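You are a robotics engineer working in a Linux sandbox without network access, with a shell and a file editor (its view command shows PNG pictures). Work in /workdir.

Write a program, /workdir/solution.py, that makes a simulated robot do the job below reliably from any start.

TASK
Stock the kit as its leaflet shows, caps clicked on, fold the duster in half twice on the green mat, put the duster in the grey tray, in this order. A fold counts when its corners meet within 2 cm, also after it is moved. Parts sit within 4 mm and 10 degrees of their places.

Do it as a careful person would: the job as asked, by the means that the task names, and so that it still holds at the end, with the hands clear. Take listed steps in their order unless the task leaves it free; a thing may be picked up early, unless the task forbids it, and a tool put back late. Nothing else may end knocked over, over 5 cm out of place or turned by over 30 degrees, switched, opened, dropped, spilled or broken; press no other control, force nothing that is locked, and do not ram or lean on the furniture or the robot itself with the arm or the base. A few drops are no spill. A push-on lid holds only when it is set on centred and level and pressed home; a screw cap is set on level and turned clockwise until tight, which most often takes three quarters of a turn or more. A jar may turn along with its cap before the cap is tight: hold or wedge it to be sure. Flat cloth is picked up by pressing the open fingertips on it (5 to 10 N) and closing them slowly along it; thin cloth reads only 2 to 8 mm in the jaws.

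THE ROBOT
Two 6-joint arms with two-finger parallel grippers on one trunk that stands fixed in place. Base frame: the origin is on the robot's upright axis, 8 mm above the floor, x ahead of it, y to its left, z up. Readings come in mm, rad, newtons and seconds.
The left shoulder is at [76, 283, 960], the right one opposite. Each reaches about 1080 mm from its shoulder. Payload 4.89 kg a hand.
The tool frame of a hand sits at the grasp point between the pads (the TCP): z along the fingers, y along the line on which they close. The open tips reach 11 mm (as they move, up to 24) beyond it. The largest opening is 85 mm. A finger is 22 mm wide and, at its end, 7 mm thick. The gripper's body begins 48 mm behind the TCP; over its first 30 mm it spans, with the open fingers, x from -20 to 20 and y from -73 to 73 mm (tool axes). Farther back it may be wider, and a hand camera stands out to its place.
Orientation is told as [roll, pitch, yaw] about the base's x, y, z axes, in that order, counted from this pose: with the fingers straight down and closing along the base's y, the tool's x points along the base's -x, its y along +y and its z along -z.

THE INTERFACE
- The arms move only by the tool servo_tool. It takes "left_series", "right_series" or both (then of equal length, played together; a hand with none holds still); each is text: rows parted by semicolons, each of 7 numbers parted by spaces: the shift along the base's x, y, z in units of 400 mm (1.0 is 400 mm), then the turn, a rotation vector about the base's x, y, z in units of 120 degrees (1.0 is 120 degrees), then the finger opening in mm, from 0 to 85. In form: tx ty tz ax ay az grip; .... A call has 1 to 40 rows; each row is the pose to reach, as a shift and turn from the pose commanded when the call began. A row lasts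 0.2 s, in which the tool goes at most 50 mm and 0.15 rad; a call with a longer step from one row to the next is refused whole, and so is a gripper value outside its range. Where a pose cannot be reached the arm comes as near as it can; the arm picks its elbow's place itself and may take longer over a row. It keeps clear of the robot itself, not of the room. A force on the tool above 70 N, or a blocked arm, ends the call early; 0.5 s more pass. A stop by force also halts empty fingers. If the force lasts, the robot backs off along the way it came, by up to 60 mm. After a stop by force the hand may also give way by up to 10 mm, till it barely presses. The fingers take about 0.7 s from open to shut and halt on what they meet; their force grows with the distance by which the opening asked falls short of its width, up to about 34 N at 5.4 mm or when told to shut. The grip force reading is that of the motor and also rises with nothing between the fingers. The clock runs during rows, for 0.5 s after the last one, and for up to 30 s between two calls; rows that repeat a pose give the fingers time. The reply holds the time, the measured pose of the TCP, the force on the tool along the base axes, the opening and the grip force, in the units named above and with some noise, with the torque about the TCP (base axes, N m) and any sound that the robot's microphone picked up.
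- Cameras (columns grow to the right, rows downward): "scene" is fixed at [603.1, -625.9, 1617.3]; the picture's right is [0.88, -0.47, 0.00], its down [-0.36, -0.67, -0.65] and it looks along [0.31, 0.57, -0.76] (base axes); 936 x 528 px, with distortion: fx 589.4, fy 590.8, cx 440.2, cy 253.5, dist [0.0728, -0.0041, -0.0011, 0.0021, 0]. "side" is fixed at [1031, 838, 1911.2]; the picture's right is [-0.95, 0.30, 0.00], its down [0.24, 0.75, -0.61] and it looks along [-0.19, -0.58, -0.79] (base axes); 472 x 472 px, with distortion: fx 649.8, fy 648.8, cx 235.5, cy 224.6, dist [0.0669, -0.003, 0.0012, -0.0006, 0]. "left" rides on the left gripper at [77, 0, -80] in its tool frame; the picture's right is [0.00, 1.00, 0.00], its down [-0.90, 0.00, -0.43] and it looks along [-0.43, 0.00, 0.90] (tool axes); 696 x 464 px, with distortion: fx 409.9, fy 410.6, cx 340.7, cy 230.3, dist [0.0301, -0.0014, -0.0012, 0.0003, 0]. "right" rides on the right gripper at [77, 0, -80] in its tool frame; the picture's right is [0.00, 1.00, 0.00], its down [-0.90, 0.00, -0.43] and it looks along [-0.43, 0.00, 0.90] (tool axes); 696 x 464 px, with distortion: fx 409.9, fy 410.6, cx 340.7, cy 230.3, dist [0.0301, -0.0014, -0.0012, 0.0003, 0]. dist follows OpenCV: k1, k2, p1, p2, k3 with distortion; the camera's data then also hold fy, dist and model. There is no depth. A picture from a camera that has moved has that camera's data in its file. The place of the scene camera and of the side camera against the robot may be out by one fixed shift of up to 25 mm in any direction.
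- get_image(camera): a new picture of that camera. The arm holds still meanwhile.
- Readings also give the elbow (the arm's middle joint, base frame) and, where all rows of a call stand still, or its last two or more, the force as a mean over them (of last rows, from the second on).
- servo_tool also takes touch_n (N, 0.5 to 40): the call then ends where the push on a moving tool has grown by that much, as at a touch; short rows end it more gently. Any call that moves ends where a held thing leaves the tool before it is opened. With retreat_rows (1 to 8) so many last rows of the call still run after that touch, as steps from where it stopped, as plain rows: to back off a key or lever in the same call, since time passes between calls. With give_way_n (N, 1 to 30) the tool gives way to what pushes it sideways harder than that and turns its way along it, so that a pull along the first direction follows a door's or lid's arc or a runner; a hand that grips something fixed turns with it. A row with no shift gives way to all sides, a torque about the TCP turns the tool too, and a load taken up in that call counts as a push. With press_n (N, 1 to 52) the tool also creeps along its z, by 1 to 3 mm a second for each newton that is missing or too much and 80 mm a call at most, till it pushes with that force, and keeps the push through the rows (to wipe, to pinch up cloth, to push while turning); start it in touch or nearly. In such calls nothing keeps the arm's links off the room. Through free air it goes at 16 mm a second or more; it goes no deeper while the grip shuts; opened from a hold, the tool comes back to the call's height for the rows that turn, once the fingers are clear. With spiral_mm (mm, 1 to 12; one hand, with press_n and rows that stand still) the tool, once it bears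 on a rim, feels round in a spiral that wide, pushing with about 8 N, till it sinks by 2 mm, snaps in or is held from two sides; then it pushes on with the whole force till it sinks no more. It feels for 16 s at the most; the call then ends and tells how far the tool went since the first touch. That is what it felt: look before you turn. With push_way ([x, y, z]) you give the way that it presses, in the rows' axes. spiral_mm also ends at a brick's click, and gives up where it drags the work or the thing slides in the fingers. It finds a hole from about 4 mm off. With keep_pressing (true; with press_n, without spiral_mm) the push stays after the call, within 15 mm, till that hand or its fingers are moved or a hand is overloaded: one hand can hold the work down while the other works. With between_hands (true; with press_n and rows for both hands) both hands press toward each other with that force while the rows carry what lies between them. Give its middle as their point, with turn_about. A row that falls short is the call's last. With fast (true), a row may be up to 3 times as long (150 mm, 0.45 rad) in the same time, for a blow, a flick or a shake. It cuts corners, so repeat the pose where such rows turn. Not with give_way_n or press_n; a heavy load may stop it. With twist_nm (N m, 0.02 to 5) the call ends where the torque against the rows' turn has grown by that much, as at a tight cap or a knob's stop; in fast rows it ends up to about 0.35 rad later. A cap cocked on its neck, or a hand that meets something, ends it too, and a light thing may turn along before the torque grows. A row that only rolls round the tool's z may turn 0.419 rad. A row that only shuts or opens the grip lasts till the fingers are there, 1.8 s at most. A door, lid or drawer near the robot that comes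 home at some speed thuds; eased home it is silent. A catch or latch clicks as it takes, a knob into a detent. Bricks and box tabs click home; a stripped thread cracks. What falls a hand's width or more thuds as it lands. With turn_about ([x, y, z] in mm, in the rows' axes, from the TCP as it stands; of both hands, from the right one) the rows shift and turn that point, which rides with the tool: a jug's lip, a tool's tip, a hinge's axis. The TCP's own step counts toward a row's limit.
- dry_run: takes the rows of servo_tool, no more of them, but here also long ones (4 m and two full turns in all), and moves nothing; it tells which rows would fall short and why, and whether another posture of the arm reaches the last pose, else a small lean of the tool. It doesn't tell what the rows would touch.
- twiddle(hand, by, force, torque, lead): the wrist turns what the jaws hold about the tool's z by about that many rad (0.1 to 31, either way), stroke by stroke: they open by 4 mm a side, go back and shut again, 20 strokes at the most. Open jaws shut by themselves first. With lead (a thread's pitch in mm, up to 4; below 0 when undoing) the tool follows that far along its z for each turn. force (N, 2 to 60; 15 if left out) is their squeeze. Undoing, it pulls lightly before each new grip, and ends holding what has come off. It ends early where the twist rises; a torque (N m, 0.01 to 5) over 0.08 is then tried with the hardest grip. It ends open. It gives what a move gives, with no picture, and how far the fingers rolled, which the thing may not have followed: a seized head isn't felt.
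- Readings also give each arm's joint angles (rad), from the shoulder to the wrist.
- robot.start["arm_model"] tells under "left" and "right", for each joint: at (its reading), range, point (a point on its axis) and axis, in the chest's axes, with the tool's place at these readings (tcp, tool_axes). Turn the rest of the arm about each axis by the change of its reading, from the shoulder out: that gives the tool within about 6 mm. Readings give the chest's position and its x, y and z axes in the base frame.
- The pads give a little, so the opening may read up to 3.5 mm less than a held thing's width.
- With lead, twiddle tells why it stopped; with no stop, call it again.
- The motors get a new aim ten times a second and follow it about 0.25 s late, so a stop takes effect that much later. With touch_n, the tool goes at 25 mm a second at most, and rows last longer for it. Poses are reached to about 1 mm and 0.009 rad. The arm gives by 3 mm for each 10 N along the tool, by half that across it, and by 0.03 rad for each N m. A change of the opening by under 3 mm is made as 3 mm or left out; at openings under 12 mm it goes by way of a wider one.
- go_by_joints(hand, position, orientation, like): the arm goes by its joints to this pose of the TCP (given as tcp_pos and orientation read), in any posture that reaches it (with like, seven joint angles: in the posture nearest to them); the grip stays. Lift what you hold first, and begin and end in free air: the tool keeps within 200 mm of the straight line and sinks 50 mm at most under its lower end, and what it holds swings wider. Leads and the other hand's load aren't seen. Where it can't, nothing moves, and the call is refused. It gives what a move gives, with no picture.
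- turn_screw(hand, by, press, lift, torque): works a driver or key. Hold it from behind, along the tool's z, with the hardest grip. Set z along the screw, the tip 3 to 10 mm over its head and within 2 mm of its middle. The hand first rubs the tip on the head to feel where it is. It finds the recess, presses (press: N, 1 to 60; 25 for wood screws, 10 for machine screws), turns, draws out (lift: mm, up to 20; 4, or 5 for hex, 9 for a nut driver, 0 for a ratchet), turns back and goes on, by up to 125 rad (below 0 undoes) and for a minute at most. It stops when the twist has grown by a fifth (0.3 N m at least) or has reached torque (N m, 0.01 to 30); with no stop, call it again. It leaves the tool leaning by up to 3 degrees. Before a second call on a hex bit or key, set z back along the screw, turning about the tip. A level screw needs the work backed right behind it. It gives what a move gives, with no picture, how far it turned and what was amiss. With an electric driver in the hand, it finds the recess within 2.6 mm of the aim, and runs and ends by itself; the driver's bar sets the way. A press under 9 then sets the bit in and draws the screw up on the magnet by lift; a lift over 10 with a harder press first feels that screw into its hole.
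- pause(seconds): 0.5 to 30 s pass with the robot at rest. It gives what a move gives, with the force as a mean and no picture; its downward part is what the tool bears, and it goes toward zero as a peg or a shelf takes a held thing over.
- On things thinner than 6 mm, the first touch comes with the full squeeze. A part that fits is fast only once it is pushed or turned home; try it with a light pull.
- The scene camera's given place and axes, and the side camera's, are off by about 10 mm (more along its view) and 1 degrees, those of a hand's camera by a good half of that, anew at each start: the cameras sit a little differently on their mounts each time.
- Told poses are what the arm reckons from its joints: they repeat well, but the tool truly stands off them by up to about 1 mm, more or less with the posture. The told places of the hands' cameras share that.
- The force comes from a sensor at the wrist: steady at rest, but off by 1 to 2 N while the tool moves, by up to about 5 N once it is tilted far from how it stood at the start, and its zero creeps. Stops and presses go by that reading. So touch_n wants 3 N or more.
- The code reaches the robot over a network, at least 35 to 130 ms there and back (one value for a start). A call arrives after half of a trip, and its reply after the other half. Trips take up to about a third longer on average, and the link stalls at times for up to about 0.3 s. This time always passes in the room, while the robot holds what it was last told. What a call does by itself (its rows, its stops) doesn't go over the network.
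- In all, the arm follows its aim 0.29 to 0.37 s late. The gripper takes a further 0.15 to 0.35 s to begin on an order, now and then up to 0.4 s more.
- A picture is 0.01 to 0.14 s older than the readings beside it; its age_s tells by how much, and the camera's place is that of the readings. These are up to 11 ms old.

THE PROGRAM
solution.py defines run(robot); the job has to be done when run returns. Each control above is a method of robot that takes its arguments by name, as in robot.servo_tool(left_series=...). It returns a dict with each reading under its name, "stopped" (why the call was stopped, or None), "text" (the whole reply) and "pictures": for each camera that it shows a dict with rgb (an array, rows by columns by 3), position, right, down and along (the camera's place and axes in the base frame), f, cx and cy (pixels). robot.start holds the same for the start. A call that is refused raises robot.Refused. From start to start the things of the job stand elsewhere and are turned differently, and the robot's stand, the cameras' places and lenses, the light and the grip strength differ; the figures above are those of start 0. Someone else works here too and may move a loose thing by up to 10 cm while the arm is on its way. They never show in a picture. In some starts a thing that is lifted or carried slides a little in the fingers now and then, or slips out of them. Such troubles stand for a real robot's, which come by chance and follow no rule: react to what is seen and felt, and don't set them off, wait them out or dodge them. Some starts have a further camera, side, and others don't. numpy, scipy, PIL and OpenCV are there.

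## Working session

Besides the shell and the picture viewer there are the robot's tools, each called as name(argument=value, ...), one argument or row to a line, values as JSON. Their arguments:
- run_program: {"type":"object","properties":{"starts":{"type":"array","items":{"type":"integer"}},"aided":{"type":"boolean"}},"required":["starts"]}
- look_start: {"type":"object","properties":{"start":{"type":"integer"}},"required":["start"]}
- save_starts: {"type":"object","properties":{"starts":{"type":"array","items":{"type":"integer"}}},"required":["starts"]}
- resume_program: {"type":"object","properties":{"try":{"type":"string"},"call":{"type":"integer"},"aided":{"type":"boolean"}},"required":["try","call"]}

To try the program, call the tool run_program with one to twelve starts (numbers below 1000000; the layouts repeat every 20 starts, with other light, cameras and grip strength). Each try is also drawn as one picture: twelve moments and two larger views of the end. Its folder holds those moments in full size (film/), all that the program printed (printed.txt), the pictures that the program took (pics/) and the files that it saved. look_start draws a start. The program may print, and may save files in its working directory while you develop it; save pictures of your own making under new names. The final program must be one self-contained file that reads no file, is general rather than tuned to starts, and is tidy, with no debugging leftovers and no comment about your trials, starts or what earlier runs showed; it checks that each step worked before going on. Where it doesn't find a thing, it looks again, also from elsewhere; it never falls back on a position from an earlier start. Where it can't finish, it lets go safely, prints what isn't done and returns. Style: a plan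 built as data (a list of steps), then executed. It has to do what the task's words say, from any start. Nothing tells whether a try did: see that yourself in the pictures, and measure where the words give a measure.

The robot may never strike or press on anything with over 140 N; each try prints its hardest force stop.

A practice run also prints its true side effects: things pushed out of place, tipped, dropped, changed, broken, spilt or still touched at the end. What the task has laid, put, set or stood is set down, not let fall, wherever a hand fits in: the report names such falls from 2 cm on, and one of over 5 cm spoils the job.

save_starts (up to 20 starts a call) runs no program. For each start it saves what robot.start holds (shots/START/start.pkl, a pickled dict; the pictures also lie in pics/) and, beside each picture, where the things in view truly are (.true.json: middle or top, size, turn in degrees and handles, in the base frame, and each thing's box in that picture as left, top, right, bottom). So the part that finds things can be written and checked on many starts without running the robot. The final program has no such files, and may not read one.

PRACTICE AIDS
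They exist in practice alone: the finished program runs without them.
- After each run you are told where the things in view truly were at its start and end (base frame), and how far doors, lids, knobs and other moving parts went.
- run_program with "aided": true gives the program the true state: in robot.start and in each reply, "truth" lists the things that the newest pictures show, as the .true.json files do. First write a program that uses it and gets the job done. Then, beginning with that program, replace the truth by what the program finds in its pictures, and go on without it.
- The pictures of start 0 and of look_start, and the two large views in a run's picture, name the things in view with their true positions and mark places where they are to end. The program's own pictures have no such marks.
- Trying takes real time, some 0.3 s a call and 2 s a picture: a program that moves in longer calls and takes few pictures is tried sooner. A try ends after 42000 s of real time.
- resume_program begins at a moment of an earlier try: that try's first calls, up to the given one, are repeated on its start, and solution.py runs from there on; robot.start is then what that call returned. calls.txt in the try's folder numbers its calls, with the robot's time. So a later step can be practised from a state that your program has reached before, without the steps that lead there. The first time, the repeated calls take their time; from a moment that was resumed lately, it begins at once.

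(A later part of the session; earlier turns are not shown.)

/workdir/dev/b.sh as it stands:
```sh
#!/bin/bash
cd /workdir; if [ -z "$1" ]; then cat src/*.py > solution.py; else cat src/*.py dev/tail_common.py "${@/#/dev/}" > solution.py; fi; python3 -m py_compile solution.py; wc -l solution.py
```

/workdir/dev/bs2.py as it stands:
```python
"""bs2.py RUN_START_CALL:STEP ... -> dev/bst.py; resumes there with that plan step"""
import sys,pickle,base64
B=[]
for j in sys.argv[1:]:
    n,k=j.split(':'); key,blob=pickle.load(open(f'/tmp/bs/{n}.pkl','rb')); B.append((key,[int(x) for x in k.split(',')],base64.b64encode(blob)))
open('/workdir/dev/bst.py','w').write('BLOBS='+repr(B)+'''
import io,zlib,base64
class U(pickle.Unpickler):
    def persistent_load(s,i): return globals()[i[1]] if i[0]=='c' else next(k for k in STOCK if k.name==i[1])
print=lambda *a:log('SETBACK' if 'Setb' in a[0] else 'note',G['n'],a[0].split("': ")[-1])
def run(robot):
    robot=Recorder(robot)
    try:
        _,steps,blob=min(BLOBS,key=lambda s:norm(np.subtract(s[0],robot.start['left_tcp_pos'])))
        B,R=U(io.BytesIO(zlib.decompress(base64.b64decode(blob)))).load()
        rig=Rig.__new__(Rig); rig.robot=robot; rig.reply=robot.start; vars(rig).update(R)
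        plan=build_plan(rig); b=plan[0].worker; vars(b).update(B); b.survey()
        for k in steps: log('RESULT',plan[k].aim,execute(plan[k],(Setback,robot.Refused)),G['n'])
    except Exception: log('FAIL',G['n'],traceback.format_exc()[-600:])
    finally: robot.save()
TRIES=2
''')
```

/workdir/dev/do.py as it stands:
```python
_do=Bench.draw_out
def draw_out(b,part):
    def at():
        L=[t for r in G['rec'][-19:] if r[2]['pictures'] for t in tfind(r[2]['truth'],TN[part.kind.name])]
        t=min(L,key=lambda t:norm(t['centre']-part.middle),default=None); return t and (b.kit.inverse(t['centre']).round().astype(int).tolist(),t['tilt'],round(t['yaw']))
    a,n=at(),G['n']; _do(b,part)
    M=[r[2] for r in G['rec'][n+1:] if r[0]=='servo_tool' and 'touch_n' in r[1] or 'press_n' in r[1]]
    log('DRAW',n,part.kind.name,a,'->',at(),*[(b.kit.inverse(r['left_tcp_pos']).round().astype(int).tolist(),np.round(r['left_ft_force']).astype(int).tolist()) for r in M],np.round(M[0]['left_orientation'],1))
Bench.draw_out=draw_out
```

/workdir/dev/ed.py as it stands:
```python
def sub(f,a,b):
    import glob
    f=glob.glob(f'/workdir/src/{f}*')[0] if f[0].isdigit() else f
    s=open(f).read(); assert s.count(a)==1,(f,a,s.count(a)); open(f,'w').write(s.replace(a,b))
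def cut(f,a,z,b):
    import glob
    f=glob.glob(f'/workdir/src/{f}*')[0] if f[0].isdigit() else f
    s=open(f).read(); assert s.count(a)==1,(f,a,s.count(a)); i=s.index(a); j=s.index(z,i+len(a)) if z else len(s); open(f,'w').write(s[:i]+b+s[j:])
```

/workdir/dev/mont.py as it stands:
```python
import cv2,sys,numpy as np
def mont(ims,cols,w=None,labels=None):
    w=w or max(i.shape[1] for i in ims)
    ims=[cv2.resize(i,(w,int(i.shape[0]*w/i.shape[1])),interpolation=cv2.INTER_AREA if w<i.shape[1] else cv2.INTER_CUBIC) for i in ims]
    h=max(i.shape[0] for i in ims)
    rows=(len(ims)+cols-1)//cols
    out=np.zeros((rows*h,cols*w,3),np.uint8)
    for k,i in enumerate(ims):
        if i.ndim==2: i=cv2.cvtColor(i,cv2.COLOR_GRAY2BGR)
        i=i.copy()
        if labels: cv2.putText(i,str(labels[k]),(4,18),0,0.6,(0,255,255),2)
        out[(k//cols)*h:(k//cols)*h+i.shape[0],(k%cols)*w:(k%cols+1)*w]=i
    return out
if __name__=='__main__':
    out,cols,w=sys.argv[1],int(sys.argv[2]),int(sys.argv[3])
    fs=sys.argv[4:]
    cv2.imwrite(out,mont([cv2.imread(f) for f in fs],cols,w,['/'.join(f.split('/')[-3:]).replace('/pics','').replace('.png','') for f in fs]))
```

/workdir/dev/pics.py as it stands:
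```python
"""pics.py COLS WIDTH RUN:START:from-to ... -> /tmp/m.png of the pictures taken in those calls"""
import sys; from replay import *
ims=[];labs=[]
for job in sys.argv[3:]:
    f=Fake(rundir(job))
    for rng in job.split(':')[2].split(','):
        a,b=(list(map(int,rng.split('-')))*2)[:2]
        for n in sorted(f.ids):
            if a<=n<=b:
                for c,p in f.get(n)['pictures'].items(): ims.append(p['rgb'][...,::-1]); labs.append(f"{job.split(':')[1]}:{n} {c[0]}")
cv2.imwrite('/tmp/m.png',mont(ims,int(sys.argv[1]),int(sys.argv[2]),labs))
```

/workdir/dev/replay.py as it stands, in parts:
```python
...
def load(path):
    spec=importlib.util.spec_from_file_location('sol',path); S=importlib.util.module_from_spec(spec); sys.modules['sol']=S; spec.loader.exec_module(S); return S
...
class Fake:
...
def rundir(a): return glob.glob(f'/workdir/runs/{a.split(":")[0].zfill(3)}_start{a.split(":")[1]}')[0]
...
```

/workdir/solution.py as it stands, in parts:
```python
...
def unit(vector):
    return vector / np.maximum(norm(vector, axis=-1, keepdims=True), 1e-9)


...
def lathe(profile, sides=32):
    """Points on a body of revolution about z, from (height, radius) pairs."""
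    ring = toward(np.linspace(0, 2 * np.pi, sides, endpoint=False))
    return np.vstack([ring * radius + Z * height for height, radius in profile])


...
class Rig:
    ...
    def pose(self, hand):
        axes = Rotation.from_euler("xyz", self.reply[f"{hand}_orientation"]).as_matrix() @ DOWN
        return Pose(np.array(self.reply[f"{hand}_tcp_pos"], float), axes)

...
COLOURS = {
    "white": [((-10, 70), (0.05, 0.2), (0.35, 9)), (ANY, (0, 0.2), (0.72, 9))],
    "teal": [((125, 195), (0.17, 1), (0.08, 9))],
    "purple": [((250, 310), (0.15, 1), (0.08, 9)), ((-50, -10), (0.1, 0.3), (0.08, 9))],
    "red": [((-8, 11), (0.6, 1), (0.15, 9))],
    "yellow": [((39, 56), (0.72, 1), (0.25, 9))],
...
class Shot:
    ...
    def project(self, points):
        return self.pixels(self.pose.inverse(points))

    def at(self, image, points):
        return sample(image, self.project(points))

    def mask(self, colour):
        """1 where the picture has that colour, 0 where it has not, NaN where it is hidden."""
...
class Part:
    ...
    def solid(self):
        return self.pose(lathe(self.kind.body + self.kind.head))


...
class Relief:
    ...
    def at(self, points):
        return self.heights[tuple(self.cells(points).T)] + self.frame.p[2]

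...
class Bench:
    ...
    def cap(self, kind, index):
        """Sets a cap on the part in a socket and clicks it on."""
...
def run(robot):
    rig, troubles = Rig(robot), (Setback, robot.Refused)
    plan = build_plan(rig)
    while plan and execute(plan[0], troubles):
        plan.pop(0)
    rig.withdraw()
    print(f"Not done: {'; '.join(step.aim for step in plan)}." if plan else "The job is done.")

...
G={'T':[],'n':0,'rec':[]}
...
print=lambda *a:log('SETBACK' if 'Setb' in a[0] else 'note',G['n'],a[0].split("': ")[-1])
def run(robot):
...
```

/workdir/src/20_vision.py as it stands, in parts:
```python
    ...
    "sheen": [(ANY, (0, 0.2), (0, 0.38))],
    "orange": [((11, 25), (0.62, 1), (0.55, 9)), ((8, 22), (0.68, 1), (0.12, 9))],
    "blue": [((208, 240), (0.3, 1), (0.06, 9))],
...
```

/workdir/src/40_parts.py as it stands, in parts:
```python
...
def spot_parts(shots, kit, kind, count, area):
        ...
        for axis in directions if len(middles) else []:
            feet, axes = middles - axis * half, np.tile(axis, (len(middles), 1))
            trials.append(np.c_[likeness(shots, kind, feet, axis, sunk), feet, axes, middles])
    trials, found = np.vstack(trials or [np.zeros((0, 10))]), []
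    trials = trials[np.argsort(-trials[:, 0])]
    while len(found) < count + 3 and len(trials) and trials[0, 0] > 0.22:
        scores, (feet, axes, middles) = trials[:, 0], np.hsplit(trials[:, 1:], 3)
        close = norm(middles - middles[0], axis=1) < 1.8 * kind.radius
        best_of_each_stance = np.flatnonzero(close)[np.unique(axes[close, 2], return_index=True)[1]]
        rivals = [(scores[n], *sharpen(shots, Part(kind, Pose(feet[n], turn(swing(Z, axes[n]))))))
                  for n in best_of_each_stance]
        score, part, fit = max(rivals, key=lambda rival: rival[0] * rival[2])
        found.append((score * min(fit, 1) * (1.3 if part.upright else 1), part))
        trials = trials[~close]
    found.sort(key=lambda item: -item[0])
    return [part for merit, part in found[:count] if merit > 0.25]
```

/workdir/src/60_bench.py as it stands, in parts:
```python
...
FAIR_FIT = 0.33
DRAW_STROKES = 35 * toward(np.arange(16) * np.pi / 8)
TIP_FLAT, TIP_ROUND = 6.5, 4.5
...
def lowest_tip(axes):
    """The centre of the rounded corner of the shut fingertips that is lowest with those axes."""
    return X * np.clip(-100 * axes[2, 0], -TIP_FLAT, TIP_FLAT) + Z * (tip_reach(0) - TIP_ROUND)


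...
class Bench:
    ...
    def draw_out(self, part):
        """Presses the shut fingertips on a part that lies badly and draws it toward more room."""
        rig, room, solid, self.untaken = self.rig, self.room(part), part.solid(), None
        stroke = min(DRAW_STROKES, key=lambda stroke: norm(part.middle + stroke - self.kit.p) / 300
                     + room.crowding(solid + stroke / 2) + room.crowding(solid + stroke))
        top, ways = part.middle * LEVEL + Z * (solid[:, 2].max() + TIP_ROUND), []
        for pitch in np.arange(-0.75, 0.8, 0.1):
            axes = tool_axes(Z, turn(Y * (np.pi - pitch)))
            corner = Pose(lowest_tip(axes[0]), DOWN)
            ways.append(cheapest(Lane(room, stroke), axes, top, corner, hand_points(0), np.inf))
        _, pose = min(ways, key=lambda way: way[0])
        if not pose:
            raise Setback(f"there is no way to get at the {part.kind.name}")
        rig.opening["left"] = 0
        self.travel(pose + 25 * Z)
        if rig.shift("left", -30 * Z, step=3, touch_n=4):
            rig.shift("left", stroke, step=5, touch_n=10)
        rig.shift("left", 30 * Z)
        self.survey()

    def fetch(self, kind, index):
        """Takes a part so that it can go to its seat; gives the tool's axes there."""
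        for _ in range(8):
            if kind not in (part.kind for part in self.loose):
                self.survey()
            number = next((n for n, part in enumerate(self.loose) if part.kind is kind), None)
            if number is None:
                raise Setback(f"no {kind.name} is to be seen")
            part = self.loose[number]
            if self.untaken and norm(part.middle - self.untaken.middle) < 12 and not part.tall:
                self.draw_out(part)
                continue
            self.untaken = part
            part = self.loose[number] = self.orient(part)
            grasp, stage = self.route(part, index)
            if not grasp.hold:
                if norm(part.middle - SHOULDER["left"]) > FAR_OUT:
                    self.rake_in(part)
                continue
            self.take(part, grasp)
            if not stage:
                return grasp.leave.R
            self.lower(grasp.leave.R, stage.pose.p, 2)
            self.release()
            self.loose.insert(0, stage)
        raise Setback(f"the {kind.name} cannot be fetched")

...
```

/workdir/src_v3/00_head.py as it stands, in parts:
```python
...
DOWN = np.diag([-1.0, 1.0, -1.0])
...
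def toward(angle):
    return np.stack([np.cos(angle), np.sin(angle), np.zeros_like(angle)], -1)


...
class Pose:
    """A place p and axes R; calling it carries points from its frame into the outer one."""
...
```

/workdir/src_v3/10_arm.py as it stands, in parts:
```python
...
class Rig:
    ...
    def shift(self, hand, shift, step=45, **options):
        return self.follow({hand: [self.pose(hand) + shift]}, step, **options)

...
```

View /tmp/m.png

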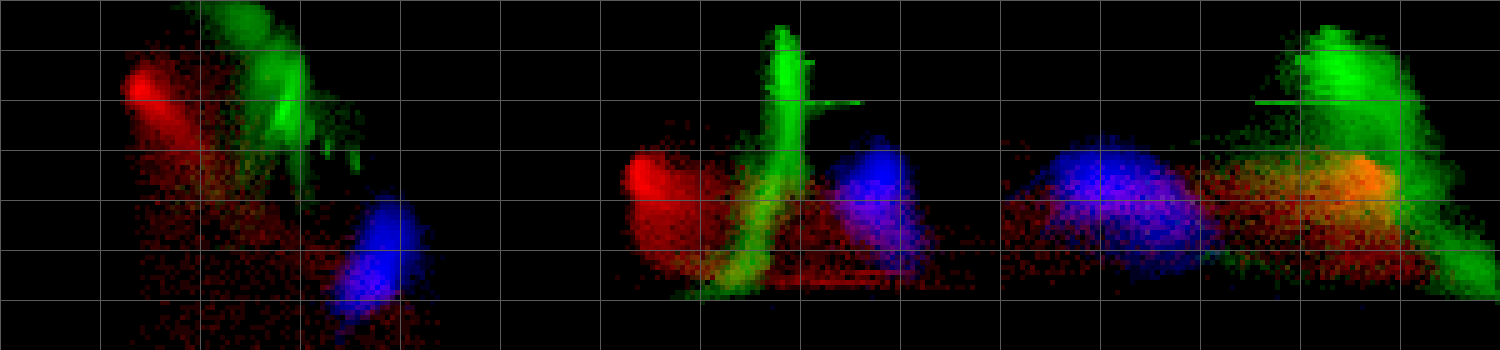

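```bash
cd /workdir/dev; export OMP_NUM_THREADS=1; rm -f /tmp/m.png; python3 - <<'EOF'
from replay import *
np.set_printoptions(precision=2,suppress=True); ims=[]
for box in (None,[((10,23),(0.58,1),(0.1,9))]):
    d=rundir('094:2002'); S=load(d+'/solution.py'); S.G['replay']=True; S.log=lambda *a:None
    if box: S.COLOURS['orange']=box
    ob=S.bore_shade
    def f(shot,cap):
        rim=cap.pose(S.lathe([(0,cap.kind.radius-2)])); print(S.G['n'],cap.pose.axis,round(S.unit(cap.pose.p-shot.pose.p)@cap.pose.axis,2),shot.at(shot.mask(cap.kind.colour),rim).mean(),ob(shot,cap))
        im=cv2.resize((np.clip(shot.rgb,0,1)**.7*255).astype(np.uint8)[...,::-1],None,fx=4,fy=4); m=(cv2.resize(np.nan_to_num(shot.mask('orange')),None,fx=4,fy=4)>.5).astype(np.uint8)
        im[cv2.morphologyEx(m,cv2.MORPH_GRADIENT,np.ones((2,2)))>0]=(255,255,0)
        cv2.polylines(im,[(shot.project(rim)*4+1.5).astype(np.int32),cv2.convexHull((shot.project(cap.solid())*4+1.5).astype(np.int32))],True,(0,255,0))
        ims.append(cv2.getRectSubPix(im,(320,320),tuple(map(float,4*shot.project(cap.middle))))); return np.nan
    S.bore_shade=f
    try: S.run(Fake(d,63))
    except End: pass
cv2.imwrite('/tmp/m.png',mont(ims,4,300))
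EOF
```

```text
53 [ 0.62  0.77 -0.12] 0.75 0.68461466 nan
56 [-0.64 -0.75  0.17] 0.29 0.4529351 nan
59 [ 0.46  0.89 -0.1 ] 0.53 0.6408252 nan
62 [-0.6  -0.8   0.12] 0.21 0.46524018 nan
53 [ 0.6   0.79 -0.13] 0.75 0.68179286 nan
56 [-0.64 -0.75  0.18] 0.28 0.5470835 nan
59 [ 0.46  0.88 -0.1 ] 0.53 0.71178806 1.4777519
62 [-0.61 -0.79  0.11] 0.21 0.5601139 nan
```

View /tmp/m.png

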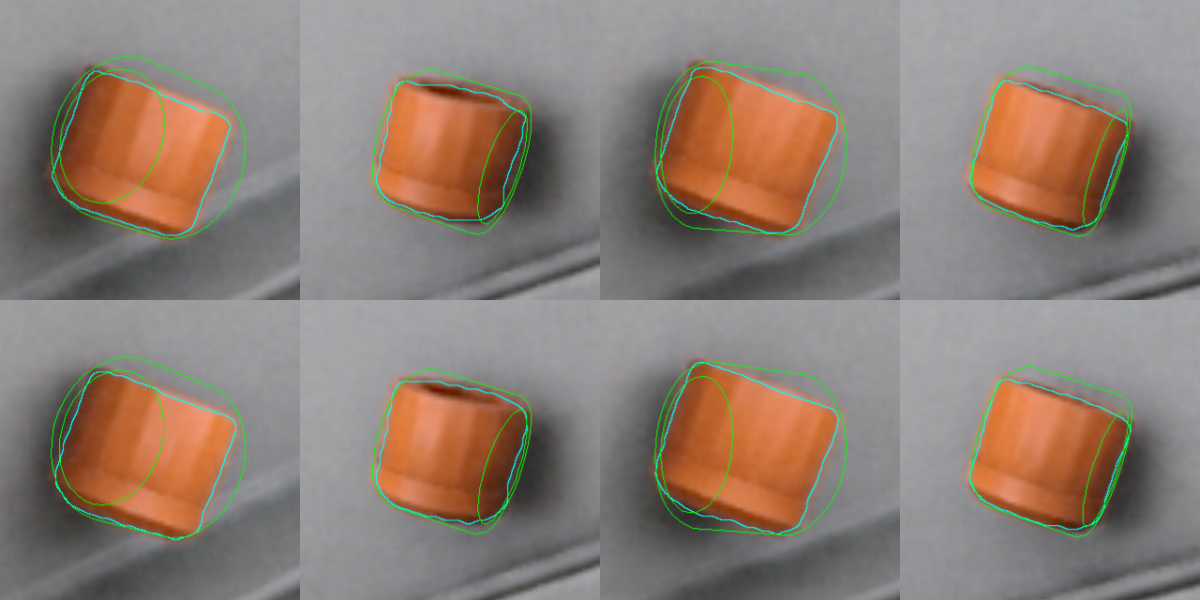

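```bash
cd /workdir/dev; export OMP_NUM_THREADS=1 OPENBLAS_NUM_THREADS=1; python3 - <<'EOF'
from ed import *
sub('20','[((11, 25), (0.62, 1), (0.55, 9)), ((8, 22), (0.68, 1), (0.12, 9))]','[((11, 25), (0.55, 1), (0.6, 9)), ((10, 23), (0.6, 1), (0.1, 9))]')
sub('40','''        best_of_each_stance = np.flatnonzero(close)[np.unique(axes[close, 2], return_index=True)[1]]
''','''        likely = np.flatnonzero(close & (scores > 0.6 * scores[0]))
        best_of_each_stance = likely[np.unique(axes[likely].round(), True, axis=0)[1]]
''')
sub('60','''            rig.shift("left", stroke, step=5, touch_n=10)
''','''            rig.shift("left", stroke, step=3, press_n=4, push_way=[0, 0, -1])
''')
sub('60','''            corner = Pose(lowest_tip(axes[0]), DOWN)
''','''            corner = Pose(lowest_tip(axes[0]) * [1.3, 1, 1], DOWN)
''')
sub('60','''            if not grasp.hold:
                if norm''','''            if grasp.price > (np.inf if part.tall else 40):
                if norm''')
EOF
sed -i 's/if grasp.price > (np.inf if part.tall else 40):/if not grasp.hold or grasp.price > 40 and not part.tall:/' ../src/60*; python3 se.py 093_2002_449 093_2002_327 093_2008_238 075_2005_42 093_2001_184 093_2008_325;  python3 bs2.py 093_2002_474:7,6 093_2001_523:9,6 093_2010_148:2 093_2012_491:10,1; ./b.sh bst.py do.py
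```

```text
1860 solution.py
```

resume_program(
  try="093_start2002",
  call=474,
  aided=true,
)

```text
start 2002: the program ran to its end; ended at 1309 s after 325 calls; force stops 0; side effects: none; picture: runs/096_start2002/film.png
truly, at the start (base frame, mm): contact cleaner bottle middle [813.0, 485.0, 782.0], turned -166.0 degrees; screen cleaner bottle middle [927.0, 416.0, 782.0], turned 39.0 degrees; swab tube middle [887.0, 474.0, 782.0], turned 114.0 degrees; soft brush middle [786.0, 331.0, 800.0], turned -92.0 degrees; brass brush middle [846.0, 329.0, 800.0], turned -92.0 degrees; contact pen middle [906.0, 327.0, 797.0], turned -92.0 degrees; bottle cap middle [672.0, 409.0, 751.0], turned -81.0 degrees; bottle cap middle [752.0, 422.0, 751.0], turned -167.0 degrees; bottle cap middle [617.0, 511.0, 751.0], turned 50.0 degrees; pen cap middle [598.0, 316.0, 751.0], turned -172.0 degrees; duster middle [728.0, -177.0, 744.0], its own corners [[548.0, -30.0, 744.0], [573.0, -356.0, 743.0], [906.0, -318.0, 743.0], [881.0, -18.0, 743.0]], 96% lying open; green mat top [728.0, -202.0, 742.0], turned -94.0 degrees; grey tray top [687.0, 162.0, 746.0], turned -94.0 degrees; small microphone middle [624.0, 582.0, 757.0], turned -97.0 degrees; small microphone middle [736.0, 574.0, 757.0], turned -92.0 degrees; brush holder middle [846.0, 329.0, 756.0], turned -92.0 degrees
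truly, at the end (base frame, mm): contact cleaner bottle middle [842.0, 245.0, 790.0], turned 159.0 degrees; screen cleaner bottle middle [839.0, 200.0, 790.0], turned -39.0 degrees; swab tube middle [837.0, 158.0, 790.0], turned -43.0 degrees; soft brush middle [579.0, 107.0, 753.0], turned 178.0 degrees; brass brush middle [846.0, 328.0, 800.0], turned -92.0 degrees; contact pen middle [906.0, 326.0, 797.0], turned -92.0 degrees; bottle cap middle [842.0, 245.0, 827.0], turned -145.0 degrees; bottle cap middle [837.0, 158.0, 827.0], turned 152.0 degrees; bottle cap middle [839.0, 200.0, 827.0], turned 35.0 degrees; pen cap middle [598.0, 316.0, 751.0], turned -172.0 degrees; duster middle [728.0, -177.0, 744.0], its own corners [[548.0, -30.0, 744.0], [573.0, -356.0, 743.0], [906.0, -318.0, 743.0], [881.0, -18.0, 743.0]], 96% lying open; green mat top [728.0, -202.0, 742.0], turned -94.0 degrees; grey tray top [687.0, 162.0, 746.0], turned -94.0 degrees; cleaning kit middle [719.0, 159.0, 762.0], turned -94.0 degrees; brush holder middle [846.0, 329.0, 756.0], turned -92.0 degrees; cleaning kit leaflet middle [1074.0, 203.0, 875.0], turned -97.0 degrees
```

resume_program(
  try="093_start2010",
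  call=148,
  aided=true,
)

```text
start 2010: the program ran to its end; ended at 605 s after 188 calls; force stops 0; side effects: none; picture: runs/097_start2010/film.png
truly, at the start (base frame, mm): contact cleaner bottle middle [713.0, 219.0, 784.0], turned 66.0 degrees; screen cleaner bottle middle [917.0, 216.0, 784.0], turned -80.0 degrees; swab tube middle [872.0, 150.0, 784.0], turned -129.0 degrees; soft brush middle [765.0, 110.0, 802.0], turned -106.0 degrees; brass brush middle [823.0, 93.0, 802.0], turned -106.0 degrees; contact pen middle [880.0, 76.0, 799.0], turned -106.0 degrees; bottle cap middle [650.0, 214.0, 753.0], turned 172.0 degrees; bottle cap middle [638.0, 115.0, 753.0], turned -44.0 degrees; bottle cap middle [586.0, 118.0, 753.0], turned -67.0 degrees; pen cap middle [565.0, -3.0, 753.0], turned 73.0 degrees; duster middle [700.0, -451.0, 747.0], its own corners [[545.0, -277.0, 746.0], [518.0, -603.0, 746.0], [853.0, -617.0, 746.0], [876.0, -316.0, 746.0]], 96% lying open; green mat top [695.0, -442.0, 745.0], turned -102.0 degrees; grey tray top [708.0, -77.0, 748.0], turned -102.0 degrees; spare battery pack middle [718.0, 468.0, 787.0], turned -102.0 degrees; spare battery pack middle [769.0, 457.0, 787.0], turned -102.0 degrees; small microphone middle [708.0, 348.0, 759.0], turned -105.0 degrees
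truly, at the end (base frame, mm): contact cleaner bottle middle [874.0, -17.0, 792.0], turned 49.0 degrees; screen cleaner bottle middle [865.0, -60.0, 792.0], turned -57.0 degrees; swab tube middle [872.0, 150.0, 784.0], turned -129.0 degrees; soft brush middle [765.0, 110.0, 802.0], turned -106.0 degrees; brass brush middle [824.0, 93.0, 802.0], turned -106.0 degrees; contact pen middle [881.0, 77.0, 799.0], turned -106.0 degrees; bottle cap middle [650.0, 214.0, 753.0], turned 172.0 degrees; bottle cap middle [684.0, 169.0, 753.0], turned -46.0 degrees; bottle cap middle [586.0, 118.0, 753.0], turned -67.0 degrees; pen cap middle [565.0, -3.0, 753.0], turned 73.0 degrees; duster middle [700.0, -451.0, 747.0], its own corners [[545.0, -277.0, 746.0], [518.0, -603.0, 746.0], [853.0, -617.0, 746.0], [876.0, -316.0, 746.0]], 96% lying open; green mat top [695.0, -442.0, 745.0], turned -102.0 degrees; grey tray top [708.0, -77.0, 748.0], turned -102.0 degrees; brush holder middle [823.0, 94.0, 758.0], turned -106.0 degrees; cleaning kit middle [739.0, -84.0, 764.0], turned -102.0 degrees; small microphone middle [927.0, 301.0, 759.0], turned -98.0 degrees
```

```bash
cd /workdir/runs; grep -h "^DRAW\|^SETB\|^RESULT\|^FAIL\|^ take" -A0 09[67]*/log.txt | grep -v "^--" | sed 's/, /,/g' | cut -c1-260
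```

```text
DRAW 21 red brush ([-104,-62,11],90,178) -> ([-103,-62,11],90,178) ([-99,-50,42],[0,0,2]) ([-76,-23,36],[0,-1,1]) [ 0.  -0.1 -0.1]
DRAW 46 red brush ([-103,-62,11],90,178) -> ([-103,-62,11],90,178) ([-98,-50,43],[0,0,1]) ([-75,-24,33],[0,-1,1]) [-0.  -0.1 -0.2]
DRAW 71 red brush ([-103,-62,11],90,178) -> ([-103,-62,11],90,178) ([-98,-50,43],[0,0,0]) ([-76,-25,34],[1,0,1]) [ 0.  -0.2 -0.2]
DRAW 96 red brush ([-103,-62,11],90,178) -> ([-103,-62,11],90,178) ([-98,-50,43],[0,0,1]) ([-75,-24,34],[0,-1,0]) [ 0.  -0.2 -0.2]
SETBACK 118 the red brush cannot be fetched
DRAW 143 red brush ([-103,-62,11],90,178) -> ([-103,-62,11],90,178) ([-98,-50,42],[0,0,1]) ([-75,-24,31],[0,0,0]) [ 0.  -0.1 -0.2]
DRAW 168 red brush ([-103,-62,11],90,178) -> ([-100,-63,11],90,178) ([-98,-50,43],[0,0,1]) ([-75,-24,34],[0,0,1]) [-0.  -0.2 -0.1]
DRAW 193 red brush ([-100,-63,11],90,178) -> ([-96,-63,11],90,178) ([-94,-50,42],[0,1,1]) ([-71,-24,31],[0,0,0]) [ 0.  -0.1 -0.1]
DRAW 218 red brush ([-96,-63,11],90,178) -> ([-103,-62,11],90,178) ([-91,-49,43],[0,1,0]) ([-68,-23,31],[0,0,0]) [-0.  -0.1 -0.1]
SETBACK 240 the red brush cannot be fetched
RESULT fit the red brush at socket 4 False 241
DRAW 247 bottle cap ([93,29,15],90,51) -> ([85,20,15],90,42) ([88,29,49],[1,0,1]) ([57,13,46],[1,0,0]) [-0.   0.  -0.1]
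 take 284 bottle cap price 33.1 lean 0.93 0.87 [-0.2 -0.3 -0.8] tilt 90/87 yaw 42.0/-48 21.1 19.0
 take 304 bottle cap price 8.5 lean 0.82 0.79 [ 2.3  0.8 -1. ] tilt 90/91 yaw -90.0/180 21.1 19.2
RESULT fit the bottle cap at socket 3 True 325
DRAW 21 teal bottle ([65,153,16],90,-108) -> ([30,146,16],90,-108) ([75,156,57],[0,0,1]) ([41,149,56],[1,0,3]) [ 0.   0.2 -1.7]
DRAW 46 teal bottle ([30,146,16],90,-108) -> ([-3,152,16],90,-108) ([39,140,56],[0,0,2]) ([6,146,55],[1,0,4]) [0. 0. 1.]
DRAW 71 teal bottle ([-3,152,16],90,-108) -> ([-37,143,16],90,-108) ([3,148,56],[0,0,0]) ([-30,141,56],[2,1,4]) [0.  0.1 0.6]
DRAW 96 teal bottle ([-37,143,16],90,-108) -> ([-4,150,16],90,-108) ([-31,138,56],[0,0,1]) ([3,145,55],[-1,0,3]) [0.  0.  0.6]
SETBACK 118 the teal bottle cannot be fetched
DRAW 143 teal bottle ([-4,150,16],90,-108) -> ([-38,156,16],90,-108) ([2,146,56],[0,0,1]) ([-33,152,56],[1,-1,3]) [0.  0.  0.5]
 take 175 teal bottle price 15.7 lean 0.79 0.79 [ 0.3 -0.3 -0. ] tilt 90/90 yaw -109.0/161 30.5 18.4
RESULT fit the teal bottle at socket 2 True 188
```

```bash
cd /workdir/dev; export OMP_NUM_THREADS=1 OPENBLAS_NUM_THREADS=1; python3 - <<'EOF'
from ed import *
sub('60','''        stroke = min(DRAW_STROKES, key=lambda''','''        across = np.cross(part.pose.axis, Z)
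        stretch = DRAW_STROKE * np.eye(3) + (1.4 * part.kind.radius - DRAW_STROKE) * np.outer(across, across)
        stroke = min(toward(np.arange(16) * np.pi / 8) @ stretch, key=lambda''')
sub('60','DRAW_STROKES = 35 * toward(np.arange(16) * np.pi / 8)','DRAW_STROKE = 35')
EOF
python3 bs2.py 093_2002_474:7 093_2001_523:9,6 093_2005_470:7,9 093_2012_491:10,1; ./b.sh bst.py do.py
```

```text
1862 solution.py
```

resume_program(
  try="093_start2002",
  call=474,
  aided=true,
)

```text
start 2002: the program ran to its end; ended at 1157 s after 241 calls; force stops 0; side effects: none; picture: runs/098_start2002/film.png
truly, at the start (base frame, mm): contact cleaner bottle middle [813.0, 485.0, 782.0], turned -166.0 degrees; screen cleaner bottle middle [927.0, 416.0, 782.0], turned 39.0 degrees; swab tube middle [887.0, 474.0, 782.0], turned 114.0 degrees; soft brush middle [786.0, 331.0, 800.0], turned -92.0 degrees; brass brush middle [846.0, 329.0, 800.0], turned -92.0 degrees; contact pen middle [906.0, 327.0, 797.0], turned -92.0 degrees; bottle cap middle [672.0, 409.0, 751.0], turned -81.0 degrees; bottle cap middle [752.0, 422.0, 751.0], turned -167.0 degrees; bottle cap middle [617.0, 511.0, 751.0], turned 50.0 degrees; pen cap middle [598.0, 316.0, 751.0], turned -172.0 degrees; duster middle [728.0, -177.0, 744.0], its own corners [[548.0, -30.0, 744.0], [573.0, -356.0, 743.0], [906.0, -318.0, 743.0], [881.0, -18.0, 743.0]], 96% lying open; green mat top [728.0, -202.0, 742.0], turned -94.0 degrees; grey tray top [687.0, 162.0, 746.0], turned -94.0 degrees; small microphone middle [624.0, 582.0, 757.0], turned -97.0 degrees; small microphone middle [736.0, 574.0, 757.0], turned -92.0 degrees; brush holder middle [846.0, 329.0, 756.0], turned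 -92.0 degrees
truly, at the end (base frame, mm): contact cleaner bottle middle [842.0, 245.0, 790.0], turned 159.0 degrees; screen cleaner bottle middle [839.0, 200.0, 790.0], turned -39.0 degrees; swab tube middle [836.0, 157.0, 790.0], turned -43.0 degrees; soft brush middle [579.0, 107.0, 753.0], turned 178.0 degrees; brass brush middle [846.0, 328.0, 800.0], turned -92.0 degrees; contact pen middle [906.0, 326.0, 797.0], turned -92.0 degrees; bottle cap middle [842.0, 245.0, 827.0], turned -145.0 degrees; bottle cap middle [781.0, 185.0, 757.0], turned 51.0 degrees; bottle cap middle [839.0, 200.0, 827.0], turned 35.0 degrees; pen cap middle [598.0, 316.0, 751.0], turned -172.0 degrees; duster middle [728.0, -177.0, 744.0], its own corners [[548.0, -30.0, 744.0], [573.0, -356.0, 743.0], [906.0, -318.0, 743.0], [881.0, -18.0, 743.0]], 96% lying open; green mat top [728.0, -202.0, 742.0], turned -94.0 degrees; grey tray top [687.0, 162.0, 746.0], turned -94.0 degrees; brush holder middle [846.0, 329.0, 756.0], turned -92.0 degrees; small microphone middle [736.0, 574.0, 757.0], turned -92.0 degrees; cleaning kit middle [719.0, 159.0, 762.0], turned -94.0 degrees
```

resume_program(
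  try="093_start2001",
  call=523,
  aided=true,
)

```text
start 2001: the program ran to its end; ended at 1385 s after 313 calls; force stops 0; side effects: none; picture: runs/099_start2001/film.png
truly, at the start (base frame, mm): contact cleaner bottle middle [448.0, 364.0, 769.0], turned 19.0 degrees; screen cleaner bottle middle [389.0, 259.0, 769.0], turned 105.0 degrees; swab tube middle [682.0, 330.0, 769.0], turned 166.0 degrees; soft brush middle [621.0, 233.0, 787.0], turned -74.0 degrees; brass brush middle [678.0, 249.0, 787.0], turned -74.0 degrees; contact pen middle [736.0, 266.0, 784.0], turned -74.0 degrees; bottle cap middle [721.0, 375.0, 738.0], turned -77.0 degrees; bottle cap middle [626.0, 342.0, 738.0], turned 92.0 degrees; bottle cap middle [441.0, 214.0, 738.0], turned 87.0 degrees; pen cap middle [544.0, 301.0, 738.0], turned 158.0 degrees; duster middle [708.0, -267.0, 731.0], its own corners [[499.0, -164.0, 731.0], [596.0, -477.0, 730.0], [913.0, -365.0, 730.0], [821.0, -78.0, 730.0]], 96% lying open; green mat top [695.0, -284.0, 729.0], turned -83.0 degrees; grey tray top [584.0, 64.0, 733.0], turned -83.0 degrees; brush holder middle [678.0, 249.0, 743.0], turned -74.0 degrees; small microphone middle [664.0, 493.0, 744.0], turned -79.0 degrees; small microphone middle [553.0, 479.0, 744.0], turned -81.0 degrees
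truly, at the end (base frame, mm): contact cleaner bottle middle [722.0, 177.0, 777.0], turned -7.0 degrees; screen cleaner bottle middle [726.0, 131.0, 777.0], turned 44.0 degrees; swab tube middle [732.0, 90.0, 777.0], turned 90.0 degrees; soft brush middle [736.0, 56.0, 789.0], turned -134.0 degrees; brass brush middle [740.0, 24.0, 789.0], turned -122.0 degrees; contact pen middle [746.0, -12.0, 786.0], turned 50.0 degrees; bottle cap middle [722.0, 177.0, 814.0], turned -117.0 degrees; bottle cap middle [732.0, 90.0, 814.0], turned 128.0 degrees; bottle cap middle [726.0, 131.0, 814.0], turned 52.0 degrees; pen cap middle [544.0, 301.0, 738.0], turned 158.0 degrees; duster middle [708.0, -267.0, 731.0], its own corners [[499.0, -164.0, 731.0], [596.0, -477.0, 730.0], [913.0, -365.0, 730.0], [821.0, -78.0, 730.0]], 96% lying open; green mat top [695.0, -284.0, 729.0], turned -83.0 degrees; grey tray top [584.0, 65.0, 733.0], turned -83.0 degrees; cleaning kit middle [616.0, 69.0, 749.0], turned -83.0 degrees; cleaning kit leaflet middle [947.0, 214.0, 861.0], turned -87.0 degrees; brush holder middle [678.0, 249.0, 743.0], turned -74.0 degrees
```

resume_program(
  try="093_start2005",
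  call=470,
  aided=true,
)

```text
start 2005: the program ran to its end; ended at 1198 s after 261 calls; force stops 0; side effects: none; picture: runs/100_start2005/film.png
truly, at the start (base frame, mm): contact cleaner bottle middle [393.0, 719.0, 784.0], turned 56.0 degrees; screen cleaner bottle middle [656.0, 662.0, 784.0], turned -172.0 degrees; swab tube middle [569.0, 651.0, 784.0], turned 145.0 degrees; soft brush middle [552.0, 573.0, 802.0], turned -75.0 degrees; brass brush middle [610.0, 588.0, 802.0], turned -75.0 degrees; contact pen middle [668.0, 604.0, 799.0], turned -75.0 degrees; bottle cap middle [373.0, 446.0, 753.0], turned 172.0 degrees; bottle cap middle [611.0, 733.0, 753.0], turned 28.0 degrees; bottle cap middle [478.0, 615.0, 753.0], turned -98.0 degrees; pen cap middle [445.0, 561.0, 753.0], turned 56.0 degrees; duster middle [699.0, 55.0, 746.0], its own corners [[478.0, 130.0, 746.0], [616.0, -167.0, 745.0], [915.0, -14.0, 745.0], [786.0, 258.0, 745.0]], 97% lying open; green mat top [690.0, 63.0, 744.0], turned -76.0 degrees; grey tray top [542.0, 397.0, 748.0], turned -76.0 degrees; brush holder middle [610.0, 588.0, 758.0], turned -75.0 degrees; small microphone middle [357.0, 779.0, 758.0], turned -79.0 degrees; small microphone middle [466.0, 806.0, 758.0], turned -74.0 degrees
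truly, at the end (base frame, mm): contact cleaner bottle middle [666.0, 523.0, 792.0], turned -4.0 degrees; screen cleaner bottle middle [677.0, 479.0, 792.0], turned -142.0 degrees; swab tube middle [687.0, 438.0, 792.0], turned 7.0 degrees; soft brush middle [695.0, 405.0, 804.0], turned 85.0 degrees; brass brush middle [702.0, 374.0, 804.0], turned 50.0 degrees; contact pen middle [759.0, 420.0, 752.0], turned 5.0 degrees; bottle cap middle [677.0, 479.0, 829.0], turned -140.0 degrees; bottle cap middle [687.0, 438.0, 829.0], turned 140.0 degrees; bottle cap middle [666.0, 523.0, 829.0], turned -61.0 degrees; pen cap middle [445.0, 561.0, 753.0], turned 56.0 degrees; duster middle [699.0, 55.0, 746.0], its own corners [[478.0, 130.0, 746.0], [616.0, -167.0, 745.0], [915.0, -14.0, 745.0], [786.0, 258.0, 745.0]], 97% lying open; green mat top [690.0, 63.0, 744.0], turned -76.0 degrees; grey tray top [542.0, 397.0, 748.0], turned -76.0 degrees; brush holder middle [610.0, 589.0, 758.0], turned -75.0 degrees; small microphone middle [466.0, 806.0, 758.0], turned -74.0 degrees; cleaning kit middle [574.0, 405.0, 764.0], turned -76.0 degrees
```

resume_program(
  try="093_start2012",
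  call=491,
  aided=true,
)

```text
start 2012: the program ran to its end; ended at 1343 s after 300 calls; force stops 0; side effects: none; picture: runs/101_start2012/film.png
truly, at the start (base frame, mm): contact cleaner bottle middle [540.0, 505.0, 776.0], turned -143.0 degrees; screen cleaner bottle middle [668.0, 554.0, 776.0], turned 175.0 degrees; swab tube middle [608.0, 555.0, 776.0], turned 59.0 degrees; soft brush middle [689.0, 410.0, 794.0], turned -78.0 degrees; brass brush middle [748.0, 422.0, 794.0], turned -78.0 degrees; contact pen middle [806.0, 434.0, 791.0], turned -78.0 degrees; bottle cap middle [484.0, 244.0, 745.0], turned -153.0 degrees; bottle cap middle [577.0, 452.0, 745.0], turned 100.0 degrees; bottle cap middle [524.0, 413.0, 745.0], turned 31.0 degrees; pen cap middle [629.0, 452.0, 745.0], turned -89.0 degrees; duster middle [776.0, -107.0, 738.0], its own corners [[565.0, -7.0, 738.0], [668.0, -318.0, 737.0], [982.0, -201.0, 737.0], [886.0, 85.0, 737.0]], 97% lying open; green mat top [779.0, -134.0, 736.0], turned -80.0 degrees; grey tray top [652.0, 209.0, 740.0], turned -80.0 degrees; brush holder middle [748.0, 422.0, 750.0], turned -78.0 degrees; small microphone middle [601.0, 622.0, 751.0], turned -78.0 degrees; small microphone middle [491.0, 602.0, 751.0], turned -83.0 degrees
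truly, at the end (base frame, mm): contact cleaner bottle middle [783.0, 329.0, 784.0], turned 53.0 degrees; screen cleaner bottle middle [790.0, 283.0, 784.0], turned 150.0 degrees; swab tube middle [798.0, 242.0, 784.0], turned -128.0 degrees; soft brush middle [804.0, 208.0, 796.0], turned -158.0 degrees; brass brush middle [809.0, 177.0, 796.0], turned -145.0 degrees; contact pen middle [816.0, 141.0, 793.0], turned -163.0 degrees; bottle cap middle [798.0, 242.0, 821.0], turned 159.0 degrees; bottle cap middle [790.0, 283.0, 821.0], turned 39.0 degrees; bottle cap middle [655.0, 426.0, 745.0], turned -68.0 degrees; pen cap middle [721.0, 80.0, 745.0], turned 132.0 degrees; duster middle [776.0, -107.0, 738.0], its own corners [[565.0, -7.0, 738.0], [668.0, -318.0, 737.0], [982.0, -201.0, 737.0], [886.0, 85.0, 737.0]], 97% lying open; green mat top [779.0, -134.0, 736.0], turned -80.0 degrees; grey tray top [651.0, 210.0, 740.0], turned -80.0 degrees; brush holder middle [754.0, 422.0, 750.0], turned -79.0 degrees; cleaning kit middle [683.0, 216.0, 756.0], turned -80.0 degrees; small microphone middle [711.0, 642.0, 751.0], turned -76.0 degrees
```

```bash
cd /workdir/runs; grep -h "^DRAW\|^SETB\|^RESULT\|^FAIL\|^ take" 09[89]*/log.txt 10[01]*/log.txt | sed 's/, /,/g; s/ lean.*//; s/\(-> [^ ]*\) .*/\1/' | cut -c1-160
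```

```text
DRAW 21 red brush ([-104,-62,11],90,178) -> ([-103,-62,11],90,178)
DRAW 46 red brush ([-103,-62,11],90,178) -> ([-103,-62,11],90,178)
DRAW 71 red brush ([-103,-62,11],90,178) -> ([-103,-62,11],90,178)
DRAW 96 red brush ([-103,-62,11],90,178) -> ([-103,-62,11],90,178)
SETBACK 118 the red brush cannot be fetched
DRAW 143 red brush ([-103,-62,11],90,178) -> ([-103,-62,11],90,178)
DRAW 168 red brush ([-103,-62,11],90,178) -> ([-103,-62,11],90,178)
DRAW 193 red brush ([-103,-62,11],90,178) -> ([-103,-62,11],90,178)
DRAW 218 red brush ([-103,-62,11],90,178) -> ([-103,-62,11],90,178)
SETBACK 240 the red brush cannot be fetched
RESULT fit the red brush at socket 4 False 241
DRAW 21 pen ([-99,19,14],90,3) -> ([-101,19,13],90,3)
DRAW 46 pen ([-101,19,13],90,3) -> ([-101,19,13],90,3)
DRAW 71 pen ([-101,19,13],90,3) -> ([-97,19,13],90,3)
DRAW 96 pen ([-97,19,13],90,3) -> ([-92,19,13],90,3)
SETBACK 118 the pen cannot be fetched
DRAW 143 pen ([-92,18,13],90,3) -> ([-87,18,14],90,3)
DRAW 168 pen ([-87,18,14],90,3) -> ([-88,18,13],90,3)
DRAW 193 pen ([-88,18,13],90,3) -> ([-83,18,13],90,-177)
 take 225 pen price 16.7
 take 239 pen price 8.3
RESULT fit the pen at socket 6 True 250
 take 271 bottle cap price 22.9
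 take 291 bottle cap price 8.8
RESULT fit the bottle cap at socket 3 True 313
 take 27 red brush price 21.1
RESULT fit the red brush at socket 4 True 38
DRAW 41 pen ([230,26,10],90,-175) -> ([223,16,9],90,5)
DRAW 66 pen ([223,16,9],90,5) -> ([219,33,10],90,5)
DRAW 91 pen ([219,33,10],90,5) -> ([215,3,9],90,5)
DRAW 116 pen ([215,3,9],90,5) -> ([217,33,9],90,5)
SETBACK 138 the pen cannot be fetched
DRAW 163 pen ([217,33,9],90,5) -> ([216,0,9],90,5)
DRAW 188 pen ([216,0,9],90,5) -> ([219,32,9],90,5)
DRAW 213 pen ([219,32,9],90,5) -> ([217,2,9],90,5)
DRAW 238 pen ([217,2,9],90,5) -> ([215,-28,9],90,5)
SETBACK 260 the pen cannot be fetched
RESULT fit the pen at socket 6 False 261
DRAW 27 pen cap ([49,-136,9],90,154) -> ([46,-137,9],88,156)
DRAW 58 pen cap ([46,-137,9],88,156) -> ([46,-138,9],88,153)
DRAW 86 pen cap ([46,-138,9],88,153) -> ([48,-140,9],90,143)
DRAW 114 pen cap ([48,-140,9],90,143) -> ([45,-139,9],88,144)
SETBACK 136 the pen cap cannot be fetched
DRAW 164 pen cap ([45,-139,9],88,144) -> ([46,-140,9],90,134)
DRAW 192 pen cap ([46,-140,9],90,134) -> ([44,-140,9],89,137)
DRAW 220 pen cap ([44,-140,9],89,137) -> ([48,-144,9],90,-52)
DRAW 248 pen cap ([48,-144,9],90,-52) -> ([46,-139,9],88,132)
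SETBACK 270 the pen cap cannot be fetched
RESULT fit the pen cap at socket 6 False 271
 take 283 white bottle price 14.4
RESULT fit the white bottle at socket 1 True 300
```

```bash
cd /workdir/runs; (grep -h "^DRAW" 098*/log.txt | head -2;  grep -h "^DRAW" 099*/log.txt | sed -n '2p;4p;6p'; grep -h "^DRAW" 101*/log.txt | head -3) | sed 's/, /,/g' | cut -c1-200; cd ../dev; rm -f /tmp/m.png; python3 pics.py 3 560 098:2002:21 101:2012:21 099:2001:168
```

```text
DRAW 21 red brush ([-104,-62,11],90,178) -> ([-103,-62,11],90,178) ([-99,-50,42],[0,0,1]) ([-91,-34,40],[0,0,0]) [ 0.  -0.2 -0.1]
DRAW 46 red brush ([-103,-62,11],90,178) -> ([-103,-62,11],90,178) ([-98,-50,43],[0,0,2]) ([-90,-35,40],[0,0,1]) [ 0.  -0.1 -0.2]
DRAW 46 pen ([-101,19,13],90,3) -> ([-101,19,13],90,3) ([-96,30,47],[0,0,0]) ([-84,40,44],[-1,0,0]) [-0.  -0.1  0.1]
DRAW 96 pen ([-97,19,13],90,3) -> ([-92,19,13],90,3) ([-91,28,47],[-1,0,1]) ([-79,25,46],[-1,1,0]) [-0.  -0.2 -0. ]
DRAW 168 pen ([-87,18,14],90,3) -> ([-88,18,13],90,3) ([-81,28,46],[-1,0,1]) ([-71,12,43],[-1,0,0]) [ 0. -0.  0.]
DRAW 27 pen cap ([49,-136,9],90,154) -> ([46,-137,9],88,156) ([51,-141,41],[-1,1,1]) ([31,-170,39],[0,0,1]) [ 0.  -0.1 -1.3]
DRAW 58 pen cap ([46,-137,9],88,156) -> ([46,-138,9],88,153) ([48,-143,41],[0,0,2]) ([28,-171,40],[0,1,0]) [ 0.  -0.1 -1.2]
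DRAW 86 pen cap ([46,-138,9],88,153) -> ([48,-140,9],90,143) ([49,-143,41],[0,0,1]) ([25,-166,40],[0,1,1]) [ 0.  -0.1 -1. ]
```

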